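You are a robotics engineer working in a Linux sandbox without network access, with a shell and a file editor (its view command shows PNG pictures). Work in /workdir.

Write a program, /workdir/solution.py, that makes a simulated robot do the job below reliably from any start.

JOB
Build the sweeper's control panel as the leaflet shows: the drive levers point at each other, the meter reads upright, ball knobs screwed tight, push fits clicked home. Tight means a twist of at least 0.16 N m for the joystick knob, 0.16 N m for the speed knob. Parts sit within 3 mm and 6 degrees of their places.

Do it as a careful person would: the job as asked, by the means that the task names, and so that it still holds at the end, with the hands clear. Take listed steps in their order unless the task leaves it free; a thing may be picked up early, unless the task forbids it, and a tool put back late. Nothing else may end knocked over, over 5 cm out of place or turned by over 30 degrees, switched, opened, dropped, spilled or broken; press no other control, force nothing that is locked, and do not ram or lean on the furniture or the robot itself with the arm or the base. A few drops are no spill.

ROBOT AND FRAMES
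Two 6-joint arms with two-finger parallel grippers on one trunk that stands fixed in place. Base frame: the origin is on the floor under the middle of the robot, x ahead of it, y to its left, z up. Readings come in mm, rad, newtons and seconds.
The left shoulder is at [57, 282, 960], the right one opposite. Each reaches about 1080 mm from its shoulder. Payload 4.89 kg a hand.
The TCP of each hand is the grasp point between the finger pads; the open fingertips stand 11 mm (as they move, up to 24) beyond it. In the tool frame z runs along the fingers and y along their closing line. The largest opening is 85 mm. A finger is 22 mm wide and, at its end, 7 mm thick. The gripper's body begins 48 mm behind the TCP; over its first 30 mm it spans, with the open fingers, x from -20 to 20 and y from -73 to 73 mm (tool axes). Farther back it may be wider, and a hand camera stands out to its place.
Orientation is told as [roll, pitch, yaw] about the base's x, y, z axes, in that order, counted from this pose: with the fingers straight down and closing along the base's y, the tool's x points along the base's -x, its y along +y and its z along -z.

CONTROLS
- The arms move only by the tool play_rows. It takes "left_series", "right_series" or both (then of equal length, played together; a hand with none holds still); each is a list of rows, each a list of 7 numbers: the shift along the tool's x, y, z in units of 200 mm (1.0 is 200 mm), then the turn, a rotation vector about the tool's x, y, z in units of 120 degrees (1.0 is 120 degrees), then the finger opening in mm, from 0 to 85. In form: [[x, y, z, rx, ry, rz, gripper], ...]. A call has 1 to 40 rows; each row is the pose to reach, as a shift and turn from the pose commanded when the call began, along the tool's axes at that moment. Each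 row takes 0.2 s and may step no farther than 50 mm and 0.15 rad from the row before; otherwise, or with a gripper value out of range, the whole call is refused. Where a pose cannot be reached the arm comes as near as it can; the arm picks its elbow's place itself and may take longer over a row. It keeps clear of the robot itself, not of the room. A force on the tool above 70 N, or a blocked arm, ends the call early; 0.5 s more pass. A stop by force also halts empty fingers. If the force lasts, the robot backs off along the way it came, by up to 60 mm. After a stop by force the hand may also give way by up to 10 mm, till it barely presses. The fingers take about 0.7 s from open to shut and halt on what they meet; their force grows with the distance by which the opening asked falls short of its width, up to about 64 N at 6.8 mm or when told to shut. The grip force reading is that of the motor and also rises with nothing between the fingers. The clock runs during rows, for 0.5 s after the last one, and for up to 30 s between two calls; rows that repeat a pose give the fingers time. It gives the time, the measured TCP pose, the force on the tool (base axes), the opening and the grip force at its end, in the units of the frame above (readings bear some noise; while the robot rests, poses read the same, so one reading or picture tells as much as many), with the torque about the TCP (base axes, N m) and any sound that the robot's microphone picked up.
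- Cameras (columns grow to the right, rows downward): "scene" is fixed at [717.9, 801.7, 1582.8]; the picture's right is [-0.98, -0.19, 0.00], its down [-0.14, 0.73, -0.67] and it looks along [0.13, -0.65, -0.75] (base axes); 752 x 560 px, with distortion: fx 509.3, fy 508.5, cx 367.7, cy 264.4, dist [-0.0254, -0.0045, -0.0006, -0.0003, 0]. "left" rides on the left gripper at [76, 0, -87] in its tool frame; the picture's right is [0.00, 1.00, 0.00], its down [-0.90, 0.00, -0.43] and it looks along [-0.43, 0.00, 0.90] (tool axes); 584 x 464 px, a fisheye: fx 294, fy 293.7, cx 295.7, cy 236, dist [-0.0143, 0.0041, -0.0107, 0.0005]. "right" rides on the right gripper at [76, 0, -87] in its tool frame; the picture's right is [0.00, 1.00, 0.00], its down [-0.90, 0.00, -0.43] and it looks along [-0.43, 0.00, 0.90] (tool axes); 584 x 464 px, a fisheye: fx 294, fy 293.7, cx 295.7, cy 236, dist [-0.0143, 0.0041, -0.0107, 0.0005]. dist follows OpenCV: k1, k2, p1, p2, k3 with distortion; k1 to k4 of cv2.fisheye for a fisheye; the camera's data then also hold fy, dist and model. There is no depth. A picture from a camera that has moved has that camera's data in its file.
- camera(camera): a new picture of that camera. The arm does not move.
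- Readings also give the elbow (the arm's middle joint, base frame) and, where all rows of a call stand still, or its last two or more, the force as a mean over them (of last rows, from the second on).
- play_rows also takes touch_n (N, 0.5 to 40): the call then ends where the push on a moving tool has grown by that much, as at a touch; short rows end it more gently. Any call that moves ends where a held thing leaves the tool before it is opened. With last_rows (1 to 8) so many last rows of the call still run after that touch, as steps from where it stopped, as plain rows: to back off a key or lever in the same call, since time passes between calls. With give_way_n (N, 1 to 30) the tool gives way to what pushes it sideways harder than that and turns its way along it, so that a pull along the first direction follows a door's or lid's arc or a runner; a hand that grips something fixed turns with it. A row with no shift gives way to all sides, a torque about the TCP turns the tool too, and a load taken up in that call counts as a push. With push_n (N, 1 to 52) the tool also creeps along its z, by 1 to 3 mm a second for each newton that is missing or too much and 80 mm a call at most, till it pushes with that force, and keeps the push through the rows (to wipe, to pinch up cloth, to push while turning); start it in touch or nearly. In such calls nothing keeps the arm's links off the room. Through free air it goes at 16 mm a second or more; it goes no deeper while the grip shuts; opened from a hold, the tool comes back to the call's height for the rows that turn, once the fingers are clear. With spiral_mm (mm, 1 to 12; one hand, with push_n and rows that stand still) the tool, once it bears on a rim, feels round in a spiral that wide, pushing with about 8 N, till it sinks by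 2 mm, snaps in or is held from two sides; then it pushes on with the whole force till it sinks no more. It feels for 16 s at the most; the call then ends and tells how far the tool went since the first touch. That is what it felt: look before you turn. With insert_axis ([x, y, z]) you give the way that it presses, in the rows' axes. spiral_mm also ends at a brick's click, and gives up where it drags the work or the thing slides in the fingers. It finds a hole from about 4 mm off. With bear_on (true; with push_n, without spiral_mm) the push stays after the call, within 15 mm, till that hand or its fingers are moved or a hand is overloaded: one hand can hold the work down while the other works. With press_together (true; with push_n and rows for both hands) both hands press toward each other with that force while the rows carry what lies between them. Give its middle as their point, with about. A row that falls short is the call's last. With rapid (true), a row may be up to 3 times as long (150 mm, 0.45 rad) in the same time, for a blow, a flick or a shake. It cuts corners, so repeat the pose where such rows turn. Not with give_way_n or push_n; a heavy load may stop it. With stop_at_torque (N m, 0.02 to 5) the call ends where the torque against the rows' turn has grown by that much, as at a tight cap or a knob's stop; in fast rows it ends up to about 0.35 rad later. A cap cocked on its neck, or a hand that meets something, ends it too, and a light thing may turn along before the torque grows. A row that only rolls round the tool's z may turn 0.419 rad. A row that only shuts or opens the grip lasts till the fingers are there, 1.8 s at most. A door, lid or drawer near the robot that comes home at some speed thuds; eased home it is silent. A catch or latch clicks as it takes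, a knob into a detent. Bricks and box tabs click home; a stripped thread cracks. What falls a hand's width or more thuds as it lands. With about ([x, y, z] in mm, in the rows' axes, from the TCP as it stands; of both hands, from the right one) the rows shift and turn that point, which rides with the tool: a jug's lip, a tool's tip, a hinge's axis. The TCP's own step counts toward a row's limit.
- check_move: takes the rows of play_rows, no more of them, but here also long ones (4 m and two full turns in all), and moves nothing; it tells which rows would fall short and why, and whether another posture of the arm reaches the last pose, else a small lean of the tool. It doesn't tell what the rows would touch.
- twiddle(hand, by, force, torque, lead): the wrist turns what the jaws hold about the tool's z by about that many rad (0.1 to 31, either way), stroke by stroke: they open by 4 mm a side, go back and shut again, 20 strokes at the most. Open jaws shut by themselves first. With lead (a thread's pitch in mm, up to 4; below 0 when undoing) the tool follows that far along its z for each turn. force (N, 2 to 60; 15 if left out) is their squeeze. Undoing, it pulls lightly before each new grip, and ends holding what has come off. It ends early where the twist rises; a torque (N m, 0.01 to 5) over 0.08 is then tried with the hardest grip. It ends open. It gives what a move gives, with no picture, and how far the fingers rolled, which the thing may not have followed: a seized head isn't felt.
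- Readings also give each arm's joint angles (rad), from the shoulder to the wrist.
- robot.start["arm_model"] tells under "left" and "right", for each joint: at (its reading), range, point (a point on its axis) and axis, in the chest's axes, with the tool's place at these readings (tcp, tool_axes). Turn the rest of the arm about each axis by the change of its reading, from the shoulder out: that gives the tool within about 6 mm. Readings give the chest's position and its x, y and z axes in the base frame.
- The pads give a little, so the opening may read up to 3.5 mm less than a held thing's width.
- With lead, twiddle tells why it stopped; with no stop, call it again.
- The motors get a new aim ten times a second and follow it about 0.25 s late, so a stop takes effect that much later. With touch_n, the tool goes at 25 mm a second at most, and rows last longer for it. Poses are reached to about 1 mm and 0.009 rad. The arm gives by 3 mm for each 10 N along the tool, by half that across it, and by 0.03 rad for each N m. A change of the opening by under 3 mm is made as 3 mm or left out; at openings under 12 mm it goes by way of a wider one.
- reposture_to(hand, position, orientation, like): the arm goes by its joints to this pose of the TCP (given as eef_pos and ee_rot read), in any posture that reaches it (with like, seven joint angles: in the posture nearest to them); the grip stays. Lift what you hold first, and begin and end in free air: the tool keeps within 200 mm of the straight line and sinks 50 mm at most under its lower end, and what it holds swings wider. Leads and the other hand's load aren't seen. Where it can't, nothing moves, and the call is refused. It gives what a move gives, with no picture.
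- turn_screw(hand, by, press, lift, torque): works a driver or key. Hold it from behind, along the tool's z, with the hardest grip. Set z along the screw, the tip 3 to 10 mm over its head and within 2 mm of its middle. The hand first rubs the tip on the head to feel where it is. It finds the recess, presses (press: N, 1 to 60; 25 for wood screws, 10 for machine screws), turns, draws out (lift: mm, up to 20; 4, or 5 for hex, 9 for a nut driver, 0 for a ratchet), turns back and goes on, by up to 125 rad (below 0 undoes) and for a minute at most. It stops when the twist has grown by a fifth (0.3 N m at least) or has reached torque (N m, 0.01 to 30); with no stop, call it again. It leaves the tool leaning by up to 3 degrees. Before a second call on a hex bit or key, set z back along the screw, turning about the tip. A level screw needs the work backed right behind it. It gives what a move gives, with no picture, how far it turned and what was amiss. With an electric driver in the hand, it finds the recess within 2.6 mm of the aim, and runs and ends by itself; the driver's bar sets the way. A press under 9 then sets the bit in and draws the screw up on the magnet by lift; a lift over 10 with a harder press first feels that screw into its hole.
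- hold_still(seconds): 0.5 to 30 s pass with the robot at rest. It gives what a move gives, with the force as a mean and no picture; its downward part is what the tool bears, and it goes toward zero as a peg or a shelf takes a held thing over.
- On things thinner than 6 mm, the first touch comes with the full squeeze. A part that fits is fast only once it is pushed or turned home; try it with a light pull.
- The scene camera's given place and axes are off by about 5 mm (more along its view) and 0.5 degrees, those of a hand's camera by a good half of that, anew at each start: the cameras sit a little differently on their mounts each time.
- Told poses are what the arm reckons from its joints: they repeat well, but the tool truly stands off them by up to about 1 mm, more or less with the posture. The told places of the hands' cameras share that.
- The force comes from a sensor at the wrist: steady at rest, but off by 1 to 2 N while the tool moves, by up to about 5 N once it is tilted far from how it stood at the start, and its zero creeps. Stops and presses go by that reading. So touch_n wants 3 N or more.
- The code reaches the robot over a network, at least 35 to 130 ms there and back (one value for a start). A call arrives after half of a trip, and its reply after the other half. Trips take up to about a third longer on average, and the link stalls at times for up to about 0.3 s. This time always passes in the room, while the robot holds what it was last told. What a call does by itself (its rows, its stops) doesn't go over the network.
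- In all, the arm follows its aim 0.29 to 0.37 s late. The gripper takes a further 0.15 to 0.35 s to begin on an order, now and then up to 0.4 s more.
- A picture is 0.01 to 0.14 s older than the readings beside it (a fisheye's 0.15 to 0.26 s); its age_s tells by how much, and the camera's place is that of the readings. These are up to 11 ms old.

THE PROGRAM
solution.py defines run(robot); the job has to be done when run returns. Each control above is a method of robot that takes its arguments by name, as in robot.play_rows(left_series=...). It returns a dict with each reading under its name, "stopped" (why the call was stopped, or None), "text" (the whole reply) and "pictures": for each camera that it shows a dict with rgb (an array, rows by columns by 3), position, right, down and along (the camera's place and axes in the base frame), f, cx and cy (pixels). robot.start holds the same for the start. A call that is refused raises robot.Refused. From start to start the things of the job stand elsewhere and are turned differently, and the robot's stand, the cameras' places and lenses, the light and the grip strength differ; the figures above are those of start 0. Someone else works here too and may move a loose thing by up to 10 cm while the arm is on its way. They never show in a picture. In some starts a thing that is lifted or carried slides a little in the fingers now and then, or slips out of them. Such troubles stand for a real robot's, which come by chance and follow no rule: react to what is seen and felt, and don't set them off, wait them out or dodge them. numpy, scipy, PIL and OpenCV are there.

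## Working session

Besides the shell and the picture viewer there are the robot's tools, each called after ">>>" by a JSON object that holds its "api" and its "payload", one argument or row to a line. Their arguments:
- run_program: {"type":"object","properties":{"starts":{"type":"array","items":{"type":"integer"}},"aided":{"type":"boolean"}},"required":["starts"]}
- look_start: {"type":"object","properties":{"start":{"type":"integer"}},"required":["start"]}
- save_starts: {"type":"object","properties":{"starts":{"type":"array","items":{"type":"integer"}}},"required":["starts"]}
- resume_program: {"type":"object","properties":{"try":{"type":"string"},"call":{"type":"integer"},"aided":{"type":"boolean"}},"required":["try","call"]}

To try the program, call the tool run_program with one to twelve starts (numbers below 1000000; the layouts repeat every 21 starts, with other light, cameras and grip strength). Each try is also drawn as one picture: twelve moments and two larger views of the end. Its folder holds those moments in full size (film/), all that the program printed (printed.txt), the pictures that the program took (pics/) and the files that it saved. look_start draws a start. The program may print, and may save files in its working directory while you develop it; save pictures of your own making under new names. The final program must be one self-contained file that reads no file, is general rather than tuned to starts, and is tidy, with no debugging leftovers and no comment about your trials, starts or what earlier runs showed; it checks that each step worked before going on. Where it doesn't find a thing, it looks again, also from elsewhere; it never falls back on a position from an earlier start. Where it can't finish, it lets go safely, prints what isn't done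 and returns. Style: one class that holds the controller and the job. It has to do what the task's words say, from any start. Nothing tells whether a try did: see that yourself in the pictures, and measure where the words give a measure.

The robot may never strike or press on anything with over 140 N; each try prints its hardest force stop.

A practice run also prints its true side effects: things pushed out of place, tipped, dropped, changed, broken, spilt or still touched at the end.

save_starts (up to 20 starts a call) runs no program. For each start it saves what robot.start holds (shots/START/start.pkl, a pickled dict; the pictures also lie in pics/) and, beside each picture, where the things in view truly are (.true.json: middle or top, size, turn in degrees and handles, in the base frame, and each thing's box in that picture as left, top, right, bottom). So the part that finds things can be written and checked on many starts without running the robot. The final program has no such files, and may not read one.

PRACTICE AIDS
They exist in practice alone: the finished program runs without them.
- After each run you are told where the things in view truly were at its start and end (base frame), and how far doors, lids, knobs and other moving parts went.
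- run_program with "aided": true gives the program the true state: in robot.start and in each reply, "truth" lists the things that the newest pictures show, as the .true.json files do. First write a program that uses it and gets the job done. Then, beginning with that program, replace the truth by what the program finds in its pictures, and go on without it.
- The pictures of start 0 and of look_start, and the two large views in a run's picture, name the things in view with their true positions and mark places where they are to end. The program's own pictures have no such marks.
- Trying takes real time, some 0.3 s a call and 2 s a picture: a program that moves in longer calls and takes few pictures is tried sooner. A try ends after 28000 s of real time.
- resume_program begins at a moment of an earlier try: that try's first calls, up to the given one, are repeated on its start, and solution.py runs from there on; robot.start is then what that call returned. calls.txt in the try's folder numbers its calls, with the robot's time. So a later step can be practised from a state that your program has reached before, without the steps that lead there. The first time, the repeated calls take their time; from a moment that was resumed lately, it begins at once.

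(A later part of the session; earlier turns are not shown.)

```bash
cd /workdir/dev; cat src/50_motion.py src/55_planning.py
```

```text
class Trouble(Exception):
    """A step did not go as planned."""


class PanelBuilder:
    """The controller and the job."""

    def __init__(self, robot):
        self.robot = robot
        self.state = dict(robot.start)
        self.sounds = ""
        self.arms = {hand: self.read_arm(hand) for hand in HANDS}
        self.opening = {hand: 85.0 for hand in HANDS}
        self.mount = {hand: np.zeros(6) for hand in HANDS}
        self.white = {hand: np.full(3, 128.0) for hand in HANDS}
        self.panel = {hand: None for hand in HANDS}
        self.parts = []
        self.fixtures = []
        self.held = {hand: None for hand in HANDS}

    # ------------------------------------------------------------ arm model

    def read_arm(self, hand):
        model = self.state["arm_model"][hand]
        chest = frame(self.state["chest position"], np.array(self.state["chest axes"]).T)
        point, tcp = carry(chest, model["point"]), carry(chest, model["tcp"])
        axis = np.array(model["axis"]) @ chest[:3, :3].T
        along = chest[:3, :3] @ np.array(model["tool_axes"][2])
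        hand_length = (tcp - point[5]) @ along
        wrist = tcp - hand_length * along
        links = [np.linalg.norm(np.cross(b - a, axis[1])) for a, b in ((point[1], point[3]), (point[3], point[4]))]
        return Record(base=point[0], offset=(wrist - point[0]) @ axis[1], span=sum(links), hand=hand_length,
                      knuckle=np.linalg.norm(wrist - point[5]), twist=model["range"][6][1])

    def posture(self, hand, p, along):
        """Where the wrist lies for a TCP and a direction of the fingers, and how much reach is left."""
        arm = self.arms[hand]
        wrist = p - arm.hand * along
        d = wrist - arm.base
        bearing = np.arctan2(d[1], d[0]) - np.arcsin(np.clip(arm.offset / np.hypot(d[0], d[1]), -1, 1))
        ahead = np.array([np.cos(bearing), np.sin(bearing), 0.0])
        across = np.array([-ahead[1], ahead[0], 0.0])
        out = unit(np.cross(along, across))
        knuckle = wrist - arm.knuckle * out
        spare = arm.span - np.hypot((knuckle - arm.base) @ ahead, knuckle[2] - arm.base[2])
        return Record(wrist=wrist, knuckle=knuckle, ahead=ahead, across=across, out=out,
                      side=np.cross(out, along), spare=spare)

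    def twist_and_spare(self, hand, T):
        """The last joint's angle at a pose, and the reach that is left there."""
        at = self.posture(hand, T[:3, 3], T[:3, 2])
        return np.arctan2(-T[:3, 0] @ at.side, -T[:3, 0] @ at.out), at.spare

    def reaches(self, hand, T, spare=3.0):
        twist, left = self.twist_and_spare(hand, T)
        return left >= spare and abs(twist) < self.arms[hand].twist - 0.06

    def pose_of(self, hand, p, along, twist):
        """The tool pose with this last joint's angle, drawn in as far as the arm's reach asks for."""
        along = unit(along)
        at = self.posture(hand, p, along)
        for _ in range(3):
            if at.spare < 1.9:
                p = p + (at.spare - 2) * at.ahead
                at = self.posture(hand, p, along)
        x = -np.cos(twist) * at.out - np.sin(twist) * at.side
        return frame(p, np.column_stack([x, np.cross(along, x), along]))

    def within_reach(self, hand, T):
        return self.pose_of(hand, T[:3, 3], T[:3, 2], self.twist_and_spare(hand, T)[0])

    # ------------------------------------------------------------ motion

    def tool(self, hand):
        R = Rotation.from_euler("xyz", self.state[hand + "_ee_rot"]).as_matrix() @ FINGERS_DOWN
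        return frame(self.state[hand + "_eef_pos"], R)

    def width(self, hand):
        return self.state[hand + "_gripper_width"]

    def force(self, hand):
        return np.array(self.state[hand + "_ft_force"])

    def call(self, control, **arguments):
        reply = getattr(self.robot, control)(**arguments)
        self.state.update(reply)
        self.sounds += " ".join(line for line in reply["text"].splitlines() if line.startswith("sound")) + " "
        return reply

    def play(self, hand, poses, opening=None, **options):
        """Plays one row for each pose; returns why the call was stopped, or None."""
        if opening is not None:
            self.opening[hand] = float(np.clip(opening, 0, 85))
        back = inverse(self.tool(hand))
        steps = [back @ T for T in poses]
        rows = [[*map(float, S[:3, 3] / 200), *map(float, rotvec_of(S) / np.radians(120)), self.opening[hand]]
                for S in steps]
        return self.call("play_rows", **{hand + "_series": rows}, **options)["stopped"]

    @staticmethod
    def line(A, B, step=40.0):
        """Poses from A (left out) to B, a row apart."""
        distance, angle = gap(A, B)
        count = max(1, int(np.ceil(max(distance / step, angle / 7.5))))
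        spin = rotvec_of(inverse(A) @ B)
        return [frame(A[:3, 3] + (B[:3, 3] - A[:3, 3]) * s, A[:3, :3] @ turn(spin * s))
                for s in np.arange(1, count + 1) / count]

    def sweep(self, hand, A, B, step=40.0):
        """Like line, but the last joint turns within its range."""
        twists = [self.twist_and_spare(hand, T)[0] for T in (A, B)]
        count = len(self.line(A, B, step))
        while True:
            path = [self.pose_of(hand, A[:3, 3] * (1 - s) + B[:3, 3] * s, A[:3, 2] * (1 - s) + B[:3, 2] * s,
                                 twists[0] * (1 - s) + twists[1] * s)
                    for s in np.linspace(0, 1, count + 1)]
            worst = max(gap(a, b)[1] for a, b in zip(path, path[1:]))
            if worst <= 7.5:
                return path
            count = int(np.ceil(count * worst / 7.4))

    def follow(self, hand, path, opening=None, rest=1):
        """Moves through free air along the poses, and makes sure that the last one is reached."""
        rows, last = [], self.tool(hand)
        for T in path:
            rows += self.line(last, T, 45.0)
            last = T
        while rows:
            here, count = self.tool(hand), 1
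            while count < min(len(rows), 36) and gap(here, rows[count])[1] < 165:
                count += 1
            chunk, rows = rows[:count], rows[count:]
            stopped = self.play(hand, self.line(here, chunk[0], 48.0) + chunk[1:] + chunk[-1:] * (0 if rows else rest),
                                opening)
            distance, angle = gap(self.tool(hand), chunk[-1])
            if stopped or distance > 15 or angle > 5:
                raise Trouble(f"the {hand} arm did not get through: {stopped or 'it fell short'}")

    def settle(self, hand, T, within=0.7):
        """Takes out what is left of a move's error."""
        for _ in range(2):
            distance, angle = gap(self.tool(hand), T)
            if distance < within and angle < 0.35:
                return
            self.follow(hand, [T])

    def grip(self, hand, opening, rows=3):
        return self.play(hand, [self.tool(hand)] * rows, opening)


    # ------------------------------------------------------------ planning

    def obstacles(self, hand, but=None):
        """Everything that stands on the bench, as (shape, pose) pairs."""
        panel = self.panel[hand]
        return ([] if panel is None else [(PANEL_BOX, panel), (PANEL_STEMS, panel)]) + self.fixtures + [
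            (part.kind.body, part.pose) for part in self.parts if part is not but and part.state != "held"]

    def hand_spheres(self, hand, T, opening):
        """Spheres that fill the gripper and the wrist."""
        at = self.posture(hand, T[:3, 3], T[:3, 2])
        return np.vstack([placed(T, np.vstack(gripper_spheres(round(opening)))),
                          chain(at.wrist + 45 * T[:3, 2], at.wrist, 48), chain(at.wrist, at.knuckle, 52),
                          chain(at.knuckle, at.knuckle - self.arms[hand].offset * at.across, 52)])

    def room_at(self, hand, T, opening, things):
        """The room round the hand at a pose, and round what it holds."""
        spheres, part = self.hand_spheres(hand, T, opening), self.held[hand]
        if part is not None:
            skin = carry(T @ part.in_hand, part.kind.body.skin)
            spheres = np.vstack([spheres, np.column_stack([skin, np.ones(len(skin))])])
        return clearance(spheres, things)

    def route(self, hand, A, B, opening):
        """The lowest free way between two poses."""
        things = self.obstacles(hand)
        ends = [self.room_at(hand, T, opening, things) for T in (A, B)]
        best = -np.inf, None
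        for rise in (-np.inf, 0, 20, 40, 60, 90, 120, 160, 200):
            height = max(A[2, 3], B[2, 3]) + rise
            corners = [A, *(self.within_reach(hand, shifted(T, UP * max(height - T[2, 3], 0))) for T in (A, B)), B]
            legs = [(P, Q) for P, Q in zip(corners, corners[1:]) if max(gap(P, Q)) > 0.5]
            margin = 0.0
            for T in (T for P, Q in legs for T in self.sweep(hand, P, Q, 12.0)):
                wanted = min(18, *(room - 1 + 0.25 * gap(T, end)[0] * (room > 0) for room, end in zip(ends, (A, B))))
                margin = min(margin, self.room_at(hand, T, opening, things) - wanted)
                if margin < best[0]:
                    break
            if margin > best[0]:
                best = margin, [T for P, Q in legs for T in self.sweep(hand, P, Q)[1:]]
            if margin >= 0:
                break
        if best[0] < -8:
            raise Trouble(f"there is no free way for the {hand} hand")
        return best[1] + [B]

    def travel(self, hand, T, opening=None):
        """Moves to a pose by a free way."""
        widest = max(self.width(hand), self.opening[hand] if opening is None else opening)
        self.follow(hand, self.route(hand, self.tool(hand), T, widest), opening)

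    @staticmethod
    def standoff(kind, hold):
        """How far from a hold the hand must draw back for the fingertips to be clear of the part."""
        skin = carry(inverse(hold.pose), kind.body.skin)
        beside = (np.abs(skin[:, 0]) < 22) & (np.abs(skin[:, 1]) < hold.width / 2 + 20)
        return fingertip(hold.width) - skin[beside, 2].min() + 14

    def room_to_grip(self, hand, part, hold, pose, slack):
        """The least room round the fingers on their way to a part at a pose, when they are open by slack."""
        T, things = pose @ hold.pose, self.obstacles(hand, part)
        opening, distance = min(hold.width + slack, 85), self.standoff(part.kind, hold)
        room = clearance(self.hand_spheres(hand, T, hold.width), things)
        for share in (0, 0.35, 0.7, 1):
            if room > 0:
                room = min(room, clearance(self.hand_spheres(hand, backed(T, share * distance), opening), things))
        return room

    @staticmethod
    def suits(kind, hold):
        """Whether only the pads touch the part in this hold, and the open fingers get to it."""
        itself = [(kind.body, frame(UP * 1000))]
        T, opening = shifted(hold.pose, UP * 1000), round(min(hold.width + PICK_SLACK, 85))
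        body, pads = gripper_spheres(round(hold.width))
        wide = np.vstack(gripper_spheres(opening))
        return (clearance(placed(T, body), itself) > 1 and clearance(placed(T, pads), itself) > -1.5
                and all(clearance(placed(backed(T, d), wide), itself) > 3 for d in (0, 12, 24, 36, 48)))

    def choose_hold(self, part, step, hands):
        """The hand, the hold and the part's final pose that suit best both where it is and where it goes."""
        kind, known, options = part.kind, {}, []

        def once(test, hand, T, *more):
            key = test, hand, (np.round(T, 1) + 0.0).tobytes()
            if key not in known:
                known[key] = test(hand, T, *more)
            return known[key]

        def twist_if_reached(hand, T, rise):
            if all(self.reaches(hand, shifted(T, UP * z)) for z in (0, rise)):
                return np.degrees(self.twist_and_spare(hand, T)[0])

        def room(hand, T, hold, slack):
            return self.room_to_grip(hand, part, hold, T @ inverse(hold.pose), slack)

        for hand, hold in product(hands, kind.holds):
            there = once(twist_if_reached, hand, part.pose @ hold.pose, kind.hidden + 5)
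            for spin in np.arange(0, 360, 360 / (kind.fold or 24)) if there is not None else ():
                goal = self.goal_of(hand, step) @ upright(0, 0, 0, np.radians(spin))
                here = once(twist_if_reached, hand, goal @ hold.pose, step.depth + 12)
                if here is not None:
                    flipped = kind.fold == 2 and goal[:3, 0] @ part.pose[:3, 0] < 0
                    cost = hold.cost + (abs(there) + abs(here) + abs(there - here)) / 30 + 10 * flipped
                    options.append((cost + 15 * hands.index(hand), hand, hold, goal))
        options.sort(key=lambda option: option[0])
        best = np.inf, None
        for cost, hand, hold, goal in options:
            if cost >= best[0]:
                break
            least = once(room, hand, part.pose @ hold.pose, hold, PICK_SLACK)
            if least > 2 and self.suits(kind, hold):
                least = min(least, 2 * once(room, hand, goal @ hold.pose, hold, DROP_SLACK))
                cost += 4 * max(7 - least, 0)
                if least > 2 and cost < best[0]:
                    best = cost, Record(hand=hand, hold=hold, goal=goal, cost=cost, room=least)
        return best[1]

    def goal_of(self, hand, step):
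        return self.panel[hand] @ step.place
```

```bash
cd /workdir/dev; cat src/60_seeing.py src/70_job.py h_dev.py h_exp1.py build.py pp.sh sum1.py dv.py
```

```text
    # ------------------------------------------------------------ seeing

    def look(self, hand):
        picture = self.robot.camera(camera=hand)["pictures"][hand]
        return make_view(picture, self.tool(hand), self.width(hand), self.mount[hand], self.white[hand])

    def look_from(self, hand, x, y, z, yaw=0.0, pitch=0.0):
        """Takes a picture with open fingers; y and yaw are counted toward the hand's own side."""
        self.travel(hand, self.within_reach(hand, tool_at((x, y * SIDE[hand], z), yaw * SIDE[hand], pitch)), 85)
        return self.look(hand)

    def find_panel(self, hand):
        """Finds the panel and, by turning over it, how the hand's camera sits."""
        for x, y, z in (830, 150, 950), (760, 60, 1020), (860, 250, 1020):
            views = [self.look_from(hand, x, y, z)]
            rough = spot_panel(views[0])
            self.white[hand] = panel_colour(views[0], rough)
            balance(views[0], self.white[hand])
            if fit_mount(views, rough)[0].support > 0.6:
                self.panel[hand] = rough
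                break
        else:
            raise Trouble("the panel is not to be seen")
        x, y = carry(rough, (-SIDE[hand] * 80, -10, 0))[:2] * (1, SIDE[hand])
        views += [self.look_from(hand, x - 20, y + 70, 950, -100), self.look_from(hand, x - 20, y + 70, 950, 90),
                  self.look_from(hand, x, y, 865)]
        fit, self.mount[hand] = fit_mount(views, rough)
        self.panel[hand] = fit.pose
        return views

    def blinds(self, hand, views, part, T):
        """For each view what hides a part at a pose, or could be taken for it."""
        body, masks = part.kind.body, []
        things = [(PANEL_STEMS, self.panel[hand])] + [
            (other.kind.body, self.pose_now(other)) for other in self.parts if other is not part]
        for view in views:
            eye = view.pose[:3, 3]
            distance = np.linalg.norm(carry(T, body.middle) - eye)
            masks.append(hidden_by(view, things, lambda colour, points: colour in body.colours
                                   or np.linalg.norm(points.mean(0) - eye) < distance))
        return masks

    def pose_now(self, part):
        return self.tool(part.hand) @ part.in_hand if part.state == "held" else part.pose

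    @staticmethod
    def sightings(views, kind, low, high, count=4):
        """Where parts of a kind stand on the bench between two corners, each with its merit."""
        body, found = sunk(kind.body, kind.hidden), []
        yaws = np.radians(np.arange(-180, 0, 15)) if kind.fold and kind.name != "lock" else [-np.pi / 2]
        for rough in candidates(views, body, BENCH_Z + kind.foot, kind.level, yaws, low, high, count):
            fit = fit_pose(views, body, rough, freedoms(4, 4, tip=3 * (kind.foot > 0), yaw=6 * (len(yaws) > 1)))
            merit = fit.support * min(1, fit.seen / 25) * min(1, 0.45 + agreement(views, body, fit.pose))
            found.append(Record(kind=kind, pose=fit.pose, merit=merit))
        return found

    def find_rack(self, views, rack, low, high):
        """Finds a rack by what stands in it."""
        whole = sunk(group([(SHAPES[name], T) for name, T in rack.members]), 42)
        pair = group([(SHAPES[name], T) for name, T in rack.members[:2]])
        fits = [fit_pose(views, whole, rough, freedoms(6, 6, yaw=3), (12, 6, 3, 2), spacing=6.0) for rough in
                candidates(views, pair, BENCH_Z, rack.level, np.radians(np.arange(-135, -44, 3)), low, high, 4)]
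        best = max(fits, key=lambda fit: fit.support * fit.seen, default=None)
        if best is None or best.support < 0.45:
            return False
        self.fixtures.append((rack.body, best.pose))
        self.parts += [Record(kind=KINDS[name], pose=best.pose @ T, state="racked") for name, T in rack.members]
        return True

    def missing(self):
        """The kinds of loose parts that have not been found, once for each part."""
        names = [step.kind.name for step in LEAFLET]
        for part in self.parts:
            names.remove(part.kind.name)
        return [KINDS[name] for name in names if name not in ("lever", "rest", "bar")]

    def find_loose(self, views):
        """Enters the missing parts that these pictures show; views has a list of them for each hand."""
        kinds, found = {kind.name: kind for kind in self.missing()}.values(), []
        for hand, some in views.items():
            things = [(PANEL_BOX, self.panel[hand])] + [(part.kind.body, self.pose_now(part)) for part in self.parts]
            masked = [Record(**{**vars(view), "blind": hidden_by(view, things)}) for view in some]
            low, high = np.sort([(580, SIDE[hand] * -100), (1150, SIDE[hand] * 720)], axis=0)
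            found += [sighting for kind in kinds for sighting in self.sightings(masked, kind, low, high)]
        for sighting in sorted(found, key=lambda sighting: -sighting.merit):
            taken = any(gap(sighting.pose, part.pose)[0] < 22 for part in self.parts)
            if sighting.merit > 0.45 and not taken and any(kind is sighting.kind for kind in self.missing()):
                self.parts.append(Record(kind=sighting.kind, pose=sighting.pose, state="loose", merit=sighting.merit))

    def survey(self):
        """Finds the panel, the racks and the loose parts."""
        views = {}
        for hand in HANDS:
            self.take_turn(hand)
            views[hand] = self.find_panel(hand)[:1]
            low, high = np.sort([(700, SIDE[hand] * -60), (1350, SIDE[hand] * 800)], axis=0)
            for spots in RACK_LOOKS[hand]:
                views[hand] += [self.look_from(hand, *spot) for spot in spots]
                if self.find_rack(views[hand], RACKS[hand], low, high):
                    break
            views[hand] = views[hand][1:] + [self.look_from(hand, *spot) for spot in BENCH_LOOKS[hand]]
        self.find_loose(views)

    def measure(self, hand, part, views, spread=3.0):
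        """Fits a part that stands free to the pictures; None if it is not there."""
        kind = part.kind
        body, blinds = sunk(kind.body, kind.hidden), self.blinds(hand, views, part, part.pose)
        pose = self.turned_right(views, kind, part.pose, blinds)
        freedom = freedoms(spread, spread, tip=2 * (kind.foot > 0), yaw=4 * (kind.fold > 0))
        fit = fit_pose(views, body, pose, freedom, (10, 5, 3, 2), blinds, carry(pose, (0, 0, kind.hidden)))
        fit.agreement = agreement(views, body, fit.pose, blinds)
        return fit

    @staticmethod
    def turned_right(views, kind, T, blinds):
        return T

    def measure_in_hand(self, hand, view):
        """Fits the held part to a picture."""
        part, R = self.held[hand], view.tool[:3, :3]
        T = view.tool @ part.in_hand
        spin = T[:3, 0 if part.kind.name in ("rest", "bar") else 2] * 2 * (part.kind.fold > 0)
        freedom = np.block([[R * (1.5, 0.5, 0.7), np.zeros((3, 4))], [np.zeros((3, 3)), R * (0.5, 1.5, 0.5), spin[:, None]]])
        fit = fit_pose([view], part.kind.body, T, freedom, (10, 5, 3, 2), pivot=carry(T, part.hold.point))
        fit.agreement = agreement([view], part.kind.body, fit.pose)
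        return fit

    def measure_panel(self, hand, view, near):
        """Fits the panel to a picture; the result is at its best near the given point."""
        things = [(PANEL_STEMS, self.panel[hand])] + [(part.kind.body, self.pose_now(part)) for part in self.parts]
        return fit_pose([view], PANEL_TOP, self.panel[hand], freedoms(1.5, 1.5, yaw=0.3), (5, 3, 2),
                        [hidden_by(view, things)], near, 4.0)

    # ------------------------------------------------------------ picking up

    def park(self, hand):
        self.travel(hand, tool_at((540, 520 * SIDE[hand], 1050)), 85)

    def take_turn(self, hand):
        """Gets the other hand out of the way."""
        for other in HANDS:
            if other != hand and gap(self.tool(other), tool_at((540, 520 * SIDE[other], 1050)))[0] > 20:
                self.park(other)

    def slide(self, hand, T, touch=8.0):
        """Moves straight to a pose and stops at a touch; tells whether it got there."""
        return not self.play(hand, self.line(self.tool(hand), T, 5.0) + [T], touch_n=touch)

    def pick_up(self, part, step):
        plan = self.choose_hold(part, step, [HANDS[int(part.pose[1, 3] < 0)]])
        if plan is None:
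            raise Trouble("no hold suits it")
        hand, hold = plan.hand, plan.hold
        standoff = self.standoff(part.kind, hold)
        self.take_turn(hand)
        self.travel(hand, backed(part.pose @ hold.pose, standoff), hold.width + PICK_SLACK)
        fit = self.measure(hand, part, [self.look(hand)])
        if fit.support < 0.4:
            raise Trouble("it is not where it was")
        part.pose = fit.pose
        self.settle(hand, backed(part.pose @ hold.pose, standoff), 1.5)
        if not self.slide(hand, part.pose @ hold.pose):
            raise Trouble("the fingers met something on their way to it")
        self.settle(hand, part.pose @ hold.pose)
        self.grip(hand, hold.width - 9)
        if not -5 < self.width(hand) - hold.width < 2.5:
            raise Trouble(f"the fingers closed to {self.width(hand):.0f} mm on it")
        part.state, part.hand, part.hold, self.held[hand] = "held", hand, hold, part
        part.in_hand = inverse(self.tool(hand)) @ part.pose
        part.in_hand[1, 3] -= carry(part.in_hand, hold.point)[1]
        self.slide(hand, shifted(self.tool(hand), UP * (part.kind.hidden + 10)), 20.0)
        return plan

    def let_go(self, hand):
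        part = self.held[hand]
        part.pose, part.state, self.held[hand] = self.pose_now(part), "fitted", None
        self.grip(hand, part.hold.width + DROP_SLACK)
        away = backed(self.tool(hand), self.standoff(part.kind, part.hold))
        self.slide(hand, self.within_reach(hand, away), 12.0)
import pickle, traceback, time
np.set_printoptions(precision=1,suppress=True,linewidth=200)
def show(T): return np.r_[T[:3,3],np.degrees(yaw_of(T)),tilt_of(T)].round(1)
def rel(A,B):
    D=inverse(A)@B; return np.r_[D[:3,3],np.degrees(rotvec_of(D))].round(1)
class Dev(PanelBuilder):
    tag=''; n=0; loud=False; fits=[]
    def look(self,hand):
        v=super().look(hand); self.n+=1; v.n=self.n
        pickle.dump(dict(hand=hand,tag=self.tag,raw=v.raw,told=v.told,dist=v.dist,focal=v.focal,centre=v.centre,tool=v.tool,width=self.width(hand),mount=self.mount[hand],white=self.white[hand],panel=self.panel[hand],
            parts=[(p.kind.name,self.pose_now(p),p.state) for p in self.parts]),open(f'v{self.n:03d}.pkl','wb'))
        return v
    def note(self,what,name,v,f,T0):
        print(f'   {what} v{v.n} d={rel(T0,f.pose)} seen {f.seen} s {f.support:.2f} a {getattr(f,"agreement",0):.2f}')
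        self.fits.append((what,name,v.n,f.pose,T0)); pickle.dump(self.fits,open('fits.pkl','wb'))
    def measure(self,hand,part,views,*a,**k):
        f=super().measure(hand,part,views,*a,**k); self.note('measure',part.kind.name,views[-1],f,part.pose); return f
    def measure_in_hand(self,hand,view):
        T=view.tool@self.held[hand].in_hand; f=super().measure_in_hand(hand,view); self.note('inhand',self.held[hand].kind.name,view,f,T); return f
    def measure_panel(self,hand,view,near):
        f=super().measure_panel(hand,view,near); P=self.panel[hand]; print(f'   panel d={carry(inverse(P),carry(f.pose@inverse(P),near))-carry(inverse(P),near)} yaw {rel(P,f.pose)[5]} seen {f.seen} s {f.support:.2f}'); return f
    def call(self,control,**a):
        r=super().call(control,**a)
        extra=[l.split('; the commanded')[0].replace('the force on the tool changed by as much as was asked','touch').replace('it sank and bears again, or is held from two sides','sank').replace(' hand)',')').replace('tool went since the first touch','went') for l in r['text'].splitlines() if not l.startswith(('left_','right_','chest','time')) and 'joints allow' not in l and 'stops so far' not in l]
        h=a.get('hand') or ('left' if 'left_series' in a else 'right'); opts=' '.join(f'{k[:5]}={v:.3g}' for k,v in a.items() if np.isscalar(v) and k!='hand')
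        if extra or self.loud:
            where=rel(self.goal,self.pose_now(self.held[h])) if self.held[h] and getattr(self,'goal',None) is not None else ''
            print(f'   [{r["time"]:.0f}] {control[:4]} {opts} {where} F {self.force(h)} M {np.round(np.array(r[h+"_ft_torque"])*10,1)} w {self.width(h)} g {r[h+"_grip_force"]} {extra}')
        return r
def run(robot):
    b=Dev(robot)
    b.survey()
    for h in HANDS: print(h,show(b.panel[h]),b.mount[h])
    print('missing',[k.name for k in b.missing()])
    for st in LEAFLET:
        b.tag=st.name; b.goal=None; print('==',st.name,round(b.state['time']))
        c=sorted([q for q in b.parts if q.kind is st.kind and q.state in('loose','racked')],key=lambda q:q.pose[0,3])
        if not c: continue
        part=c[0]; h=HANDS[int(part.pose[1,3]<0)]
        try:
            plan=b.pick_up(part,st); print('   picked tilt',round(180-tilt_of(b.tool(h))),'w',b.width(h),plan.hold.width)
            b.travel(h,shifted(plan.goal,UP*(st.depth+12))@inverse(part.in_hand))
            v=b.look(h); f=b.measure_in_hand(h,v)
            if f.support>0.4: part.in_hand=inverse(v.tool)@f.pose
            elif b.width(h)<plan.hold.width-6: raise Trouble('lost')
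            P=b.measure_panel(h,v,plan.goal[:3,3]).pose
            goal=b.goal=P@inverse(b.panel[h])@plan.goal
            at=lambda z: shifted(goal,UP*z)@inverse(part.in_hand)
            b.follow(h,[at(st.depth+6)]); b.loud=True
            b.slide(h,at(-8),5.0)
            axis=[float(x) for x in -b.tool(h)[2,:3]]
            if st.kind.name in('speed','joystick'):
                b.play(h,[b.tool(h)]*3,push_n=8,spiral_mm=3,insert_axis=axis); b.look(h)
                b.call('twiddle',hand=h,by=25,force=25,torque=0.25,lead=1.25); b.look(h)
            else:
                b.play(h,[b.tool(h)]*3,push_n=45,spiral_mm=4,insert_axis=axis)
            b.loud=False; b.let_go(h)
            v=b.look(h); T=part.pose
            f=fit_pose([v],sunk(part.kind.body,max(790-T[2,3],0)),T,freedoms(1,1,4,1,2*(part.kind.fold>0)),(10,5,3,2)); b.note('after',part.kind.name,v,f,goal); part.pose=f.pose
        except (Trouble,robot.Refused) as e:
            b.loud=False; print('   TROUBLE',e)
            if b.held[h] and b.state[h+'_grip_force']>10 and b.width(h)>part.hold.width-5: return
            if b.held[h]: b.held[h]=None; b.parts=[q for q in b.parts if q is not part]; b.look(h); print('   DROPPED at',show(b.tool(h)))
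            b.grip(h,b.width(h)+10); b.follow(h,[b.within_reach(h,backed(b.tool(h),40))])
    for h in HANDS: b.park(h)
    print((' '*150+'\n')*25+'.')
import sys,glob
src=''.join(open(f).read() for f in sorted(glob.glob('/workdir/dev/src/*.py')))
for a in sys.argv[1:]: src+='\n\n'+open('/workdir/dev/'+a).read()
open('/workdir/solution.py','w').write(src)
compile(src,'solution.py','exec')
#!/bin/bash
# pp.sh run 'from' 'to'
sed -n "/== $2/,/== $3/p" /workdir/runs/$1/printed.txt | sed -e "s/'stops so far[^']*',\? \?//" | grep -v '^ *$' | grep -v 'play .*  F.*\[\]$' | sed -e 's/ M \[[^]]*\]//; s/stopped in row [0-9]* //; s/   */ /g' | cut -c1-230
import re,sys
rows={}
for r in sys.argv[1:]:
    for sec in open(f'/workdir/runs/{r}/printed.txt').read().split('== ')[1:]:
        name=sec.split('\n')[0].rsplit(' ',1)[0]; out=[]
        for l in sec.split('\n'):
            m=re.search(r'(touch=5|push_=\d+ spira=\d|twid).*?\[\s*(\S+)\s+(\S+)\s+(\S+)\s',l[9:])
            if m: out.append(m.group(4)+('s' if 'snap' in l else '')+('' if 'sank' in l or 'touch' in l or 'limit' in l else '?'))
            elif 'snap' in l: out.append('S')
            m=re.search(r'after v\d+ d=\[\s*(\S+)\s+(\S+)\s+(\S+)',l)
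            if m: out.append('a'+m.group(3))
        rows.setdefault(name,[]).append(' '.join(out).ljust(22))
for k,v in rows.items(): print(k.ljust(18),'|'.join(v))
import sys,pickle,glob,time; sys.path.insert(0,'/workdir')
exec(''.join(open(f).read() for f in sorted(glob.glob('/workdir/dev/src/*.py'))))
from geo0 import save,load,loadpng,rays
np.set_printoptions(precision=2,suppress=True,linewidth=200)
BA=np.array([[-0.24,0.14,1.26,-0.16,0.06,-0.46],[-0.9,-0.19,1.73,0.35,-0.01,-0.34]])
_st=pickle.load(open('/workdir/shots/0/start.pkl','rb'))
def told(p): return frame(p['position'],np.column_stack([p['right'],p['down'],p['along']]))
MOUNT=inverse(PanelBuilder(Record(start=_st)).tool('left'))@told(_st['pictures']['left'])
def V0(n,run='005_start0',w=85):
    f=glob.glob(f'/workdir/runs/{run}/{n:03d}_*.pkl')[0]; p=load(f); r='right' in f
    return make_view(p,told(p)@inverse(MOUNT),w,BA[int(r)],np.array([150,145,143.]) if r else np.array([125,120,118.]))
def draw(view,body,T,size=300,blind=None,half=None,reach=2):
    c=in_pixels(view,carry(T,body.middle)); px=in_pixels(view,carry(T,body.points))
    h=half or max(np.abs(px-c).max()*1.15,15); k=size/(2*h)
    M=np.array([[-k,0,k*c[0]+size/2],[0,-k,k*c[1]+size/2]])
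    im=cv2.warpAffine((255*np.clip(view.rgb*.6,0,1)**.6).astype(np.uint8),M,(size,size),flags=cv2.INTER_CUBIC)
    e=outline(view,body,T,view.blind if blind is None else blind)
    if len(e.points):
        t,n,ok=find_edges(view,e,T,reach)
        for q,o in zip(in_pixels(view,carry(T,e.points)),ok): cv2.circle(im,tuple(np.round((M@[*q,1])*4).astype(int)),4,(0,255,0) if o else (255,0,255),-1,shift=2)
    return im
def sheet(ims,cols=6,f='/tmp/m.png'):
    ims=list(ims)
    while len(ims)%cols: ims.append(ims[0]*0)
    save(f,np.vstack([np.hstack(ims[i:i+cols]) for i in range(0,len(ims),cols)]))
def show(T): return np.r_[T[:3,3],np.degrees(yaw_of(T)),tilt_of(T)].round(2)
def label(im,t): cv2.putText(im,t,(3,15),0,.5,(255,255,0),1); return im

def sidev(v,T,x0,x1,z0,z1,k=4,step=10,gain=1.0):
    u,z=np.meshgrid(np.arange(x0,x1,1/k),np.arange(z1,z0,-1/k))
    im=(255*np.clip(sample(v.rgb,in_pixels(v,carry(T,np.stack([u,0*u,z],-1))))*gain,0,1)**.5).astype(np.uint8)
    im=np.ascontiguousarray(im)
    for a in range(int(np.ceil(x0/step))*step,int(x1),step):
        for b in range(int(np.ceil(z0/step))*step,int(z1),step):
            cv2.drawMarker(im,(int((a-x0)*k),int((z1-b)*k)),(255,0,0) if a%50==0 and b%50==0 else (0,255,255),0,5 if a%50==0 and b%50==0 else 2)
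    return im

_D={}
def D8(n):
    if n not in _D:
        d=pickle.load(open(f'/workdir/runs/008_start{n}/data.pkl','rb')); c=pickle.load(open('/workdir/dev/cal008.pkl','rb'))[n]
        vs=[make_view(v['pic'],v['tool'],85,c[v['hand']][0],c[v['hand']][1]) for v in d['views']]
        tr={}
        for v in d['views']:
            for t in v['truth']: tr[(t['name'],round(t['centre'][0]/8),round(t['centre'][1]/8))]=t
        T=[]
        for t in tr.values():
            if not any(o['name']==t['name'] and np.hypot(*np.subtract(o['centre'],t['centre'])[:2])<10 for o in T): T.append(t)
        _D[n]=Record(views=vs,truth=T,panel={h:c[h][2] for h in HANDS},start=d['start'])
    return _D[n]
NAMES={'light switch':'light','battery meter':'meter','horn button':'horn','key switch':'lock','power outlet':'outlet','ignition key':'key','outlet cover':'cover','joystick boot':'boot','lever seal':'seal','speed knob':'speed','joystick knob':'joystick','brake handle':'brake','broom knob':'broom','drive lever':'lever','hand rest':'rest','grab bar':'bar'}
def true_pose(t):
    k=NAMES.get(t['name']); T=upright(*t['centre'][:2],t['foot_top_z'][0],np.radians(t['yaw']))
    if k=='lever': T=T@frame((-60,0,0.3),turn([0,np.radians(2),0]))
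    return k,T
def refine_shape(make,p0,obs,iters=5,names=None,sig=3.0):
    """obs: list of [views,T,freedom,blinds]"""
    p=np.array(p0,float)
    for it in range(iters):
        body=make(*p); alts=[make(*(p+d)) for d in np.eye(len(p))*0.3]
        H=np.eye(len(p))/sig**2; g=(p-np.array(p0))/sig**2; sup=[]
        for o in obs:
            vs,T,fr,bl=o
            f=fit_pose(vs,body,T,fr,(4,2) if it else (8,4,2),bl); o[1]=T=f.pose; sup.append(f.support)
            if f.support<0.3: continue
            Js,Jp,E=[],[],[]
            for v,b in zip(vs,bl or [v.blind for v in vs]):
                e=outline(v,body,T,b,1.5)
                if len(e.points)<5: continue
                tg,nm,ok=find_edges(v,e,T,3); at=in_pixels(v,carry(T,e.points))
                err=((at-tg)*nm).sum(1); J=np.zeros((len(at),len(p)))
                for j,a in enumerate(alts):
                    e2=outline(v,a,T,b,0.5)
                    if len(e2.points)==0: continue
                    a2,_,n2=edge_normals(v,e2,T); dd=np.linalg.norm(at[:,None]-a2[None],axis=2)+3*(1-nm@n2.T)+9*(e.colour[:,None]!=e2.colour[None]); i=dd.argmin(1)
                    ok&=dd.min(1)<1.8; J[:,j]=((a2[i]-at)*n2[i]).sum(1)/0.3
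                piv=carry(T,body.middle)
                Q=np.column_stack([((in_pixels(v,carry(nudged(T,c*0.01,piv),e.points))-at)*nm).sum(1)*100 for c in fr.T])
                Js.append(J[ok]);Jp.append(Q[ok]);E.append(err[ok])
            if not Js: continue
            J,Q,E=np.vstack(Js),np.vstack(Jp),np.concatenate(E); w=0.2/(1+(E/1.2)**2)**2
            A=np.linalg.inv(Q.T@(Q*w[:,None])+np.eye(Q.shape[1])); B=J.T@(Q*w[:,None])
            H+=J.T@(J*w[:,None])-B@A@B.T; g+=J.T@(w*E)-B@A@(Q.T@(w*E))
        p=p-np.clip(np.linalg.solve(H,g),-3,3)
    print('  support',np.round(np.percentile(sup,[10,50]),2),len(sup),'p',p.round(1).tolist(),'sd',np.sqrt(np.diag(np.linalg.inv(H))).round(1).tolist(),flush=True)
    return p

def top(v,T,c,z,half=30,k=5,gain=.6,step=10):
    u,w=np.meshgrid(np.arange(-half,half,1/k),np.arange(half,-half,-1/k))
    im=np.ascontiguousarray((255*np.clip(sample(v.rgb,in_pixels(v,carry(T,np.stack([u+c[0],w+c[1],0*u+z],-1))))*gain,0,1)**.8).astype(np.uint8))
    for a in range(-half,half,step):
        for b in range(-half,half,step): cv2.drawMarker(im,(int((a+half)*k),int((half-b)*k)),(255,0,0) if a==b==0 else (0,255,255),0,3)
    return im
```

```bash
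cd /workdir; ls runs; ls runs/010_start34 | head -20; ls runs/010_start34/film; head -5 runs/010_start34/calls.txt | cut -c1-200; wc -l runs/010_start34/calls.txt; python dev/sum1.py 009_start0 010_start33 010_start34 010_start35 010_start36
```

```text
003_start0
004_start0
005_start0
006_start0
008_start21
008_start22
008_start23
008_start24
008_start25
008_start26
008_start27
008_start28
008_start29
008_start30
008_start31
008_start32
009_start0
010_start33
010_start34
010_start35
010_start36
calls.txt
film
film.png
fits.pkl
pics
printed.txt
solution.py
v001.pkl
v002.pkl
v003.pkl
v004.pkl
v005.pkl
v006.pkl
v007.pkl
v008.pkl
v009.pkl
v010.pkl
v011.pkl
v012.pkl
v013.pkl
00_0s.png
01_27s.png
02_52s.png
03_91s.png
04_123s.png
05_160s.png
06_205s.png
07_261s.png
08_332s.png
09_509s.png
10_680s.png
11_858s.png
1 3.0 s play_rows
2 5.9 s play_rows
3 6.0 s camera
4 10.1 s play_rows
5 10.2 s camera
307 runs/010_start34/calls.txt
light switch       S a1.2                |18.9 0.1s a0.4        |                      |1.4 0.1s a2.3         |7.9 0.1s a0.7         
meter              S a-2.1               |1.9 0.2s a-0.1        |1.4 -0.2s a0.2        |1.3 -0.2s a0.         |1.6 0.1s a-0.3        
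horn button        S a-0.2               |1.2 -0.2s a0.1        |1.4 -0.1s a0.3        |1.5 0.s a-0.3         |1.2 -0.2s a-0.2       
key switch         S a-1.5               |19. -1.6s a0.5        |9.5 -1.6s a-1.        |1.4 -1.8s a0.1        |19.7 -1.6s a-0.2      
power outlet                             |2. -0.2s a1.3         |1.8 -1.5 S a1.2       |1.6 -1.5 a1.9         |1.6 -1. a1.5          
ignition key       15.3 14.6 a14.6       |12.8 0.2s a0.1        |15. 14.9 a16.6        |1.5s 0.3 a0.9         
outlet cover       2.5 1.1s a2.1         |2.3 1.1s a2.3         |3.3s 1.4s a2.3        |12.1 3.5s a3.         
joystick boot                            |76.2 2.1? a1.1        |77.7 4.? a1.4         |65.1 65.3? a64.       
left seal          7. -1.8 a1.4          |6.2 -1.? a0.7         |7.3 -0.5 a1.          |7.7 -0.9 a1.          
right seal         7.4 7.? a1.4          |7.3 -1.4 a1.          |7.4 -1.1 a0.9         |7.6 -1. a1.1          
speed knob         8.5 7.9? 6.1? a5.1    |8.1 8.1 6.? a4.6      |10. 8.3 6.2? a5.5     |8.1 8. 4.9? a7.2      
joystick knob      9.1 9.1 7.5? a7.2     |8.7 8.7 7.? a6.4      |9. 9. 6.7? a6.7       |13.3 9.4? 6.5? a8.    
brake handle                             |                      |                      |                      
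broom knob         2.5 1.3s a1.4         |2.2 0.8s a1.2         |10.7 1.s a1.7         |2.5 1.4s a1.3         
right drive lever  -6.6 -6.7? a-6.       |26.5 -6.3? a-9.2      |-6.4 -6.3? a-5.1      |6.7 -6.6 a-7.8        
left drive lever   -6.2 -6.2? a-6.6      |-6.1 -6.2? a-9.5      |-6.3 -6.6? a-5.2      |26.9 -6.? a-4.2       
hand rest          4.7 1.4s a2.9         |4. 1.6s a2.4          |27.3 2.? a4.3         |26.8 1.5s a3.5        
back grab bar      5. 3.5s a4.1          |4.7 3.5s a5.8         |25.3 4.4s a5.2        |30.3 3.4s a4.         
front grab bar     30.2 2.9s a3.5        |30.4 2.9s a3.6        |5.1 3.s a4.           |5.7 2.8? a3.4         
```

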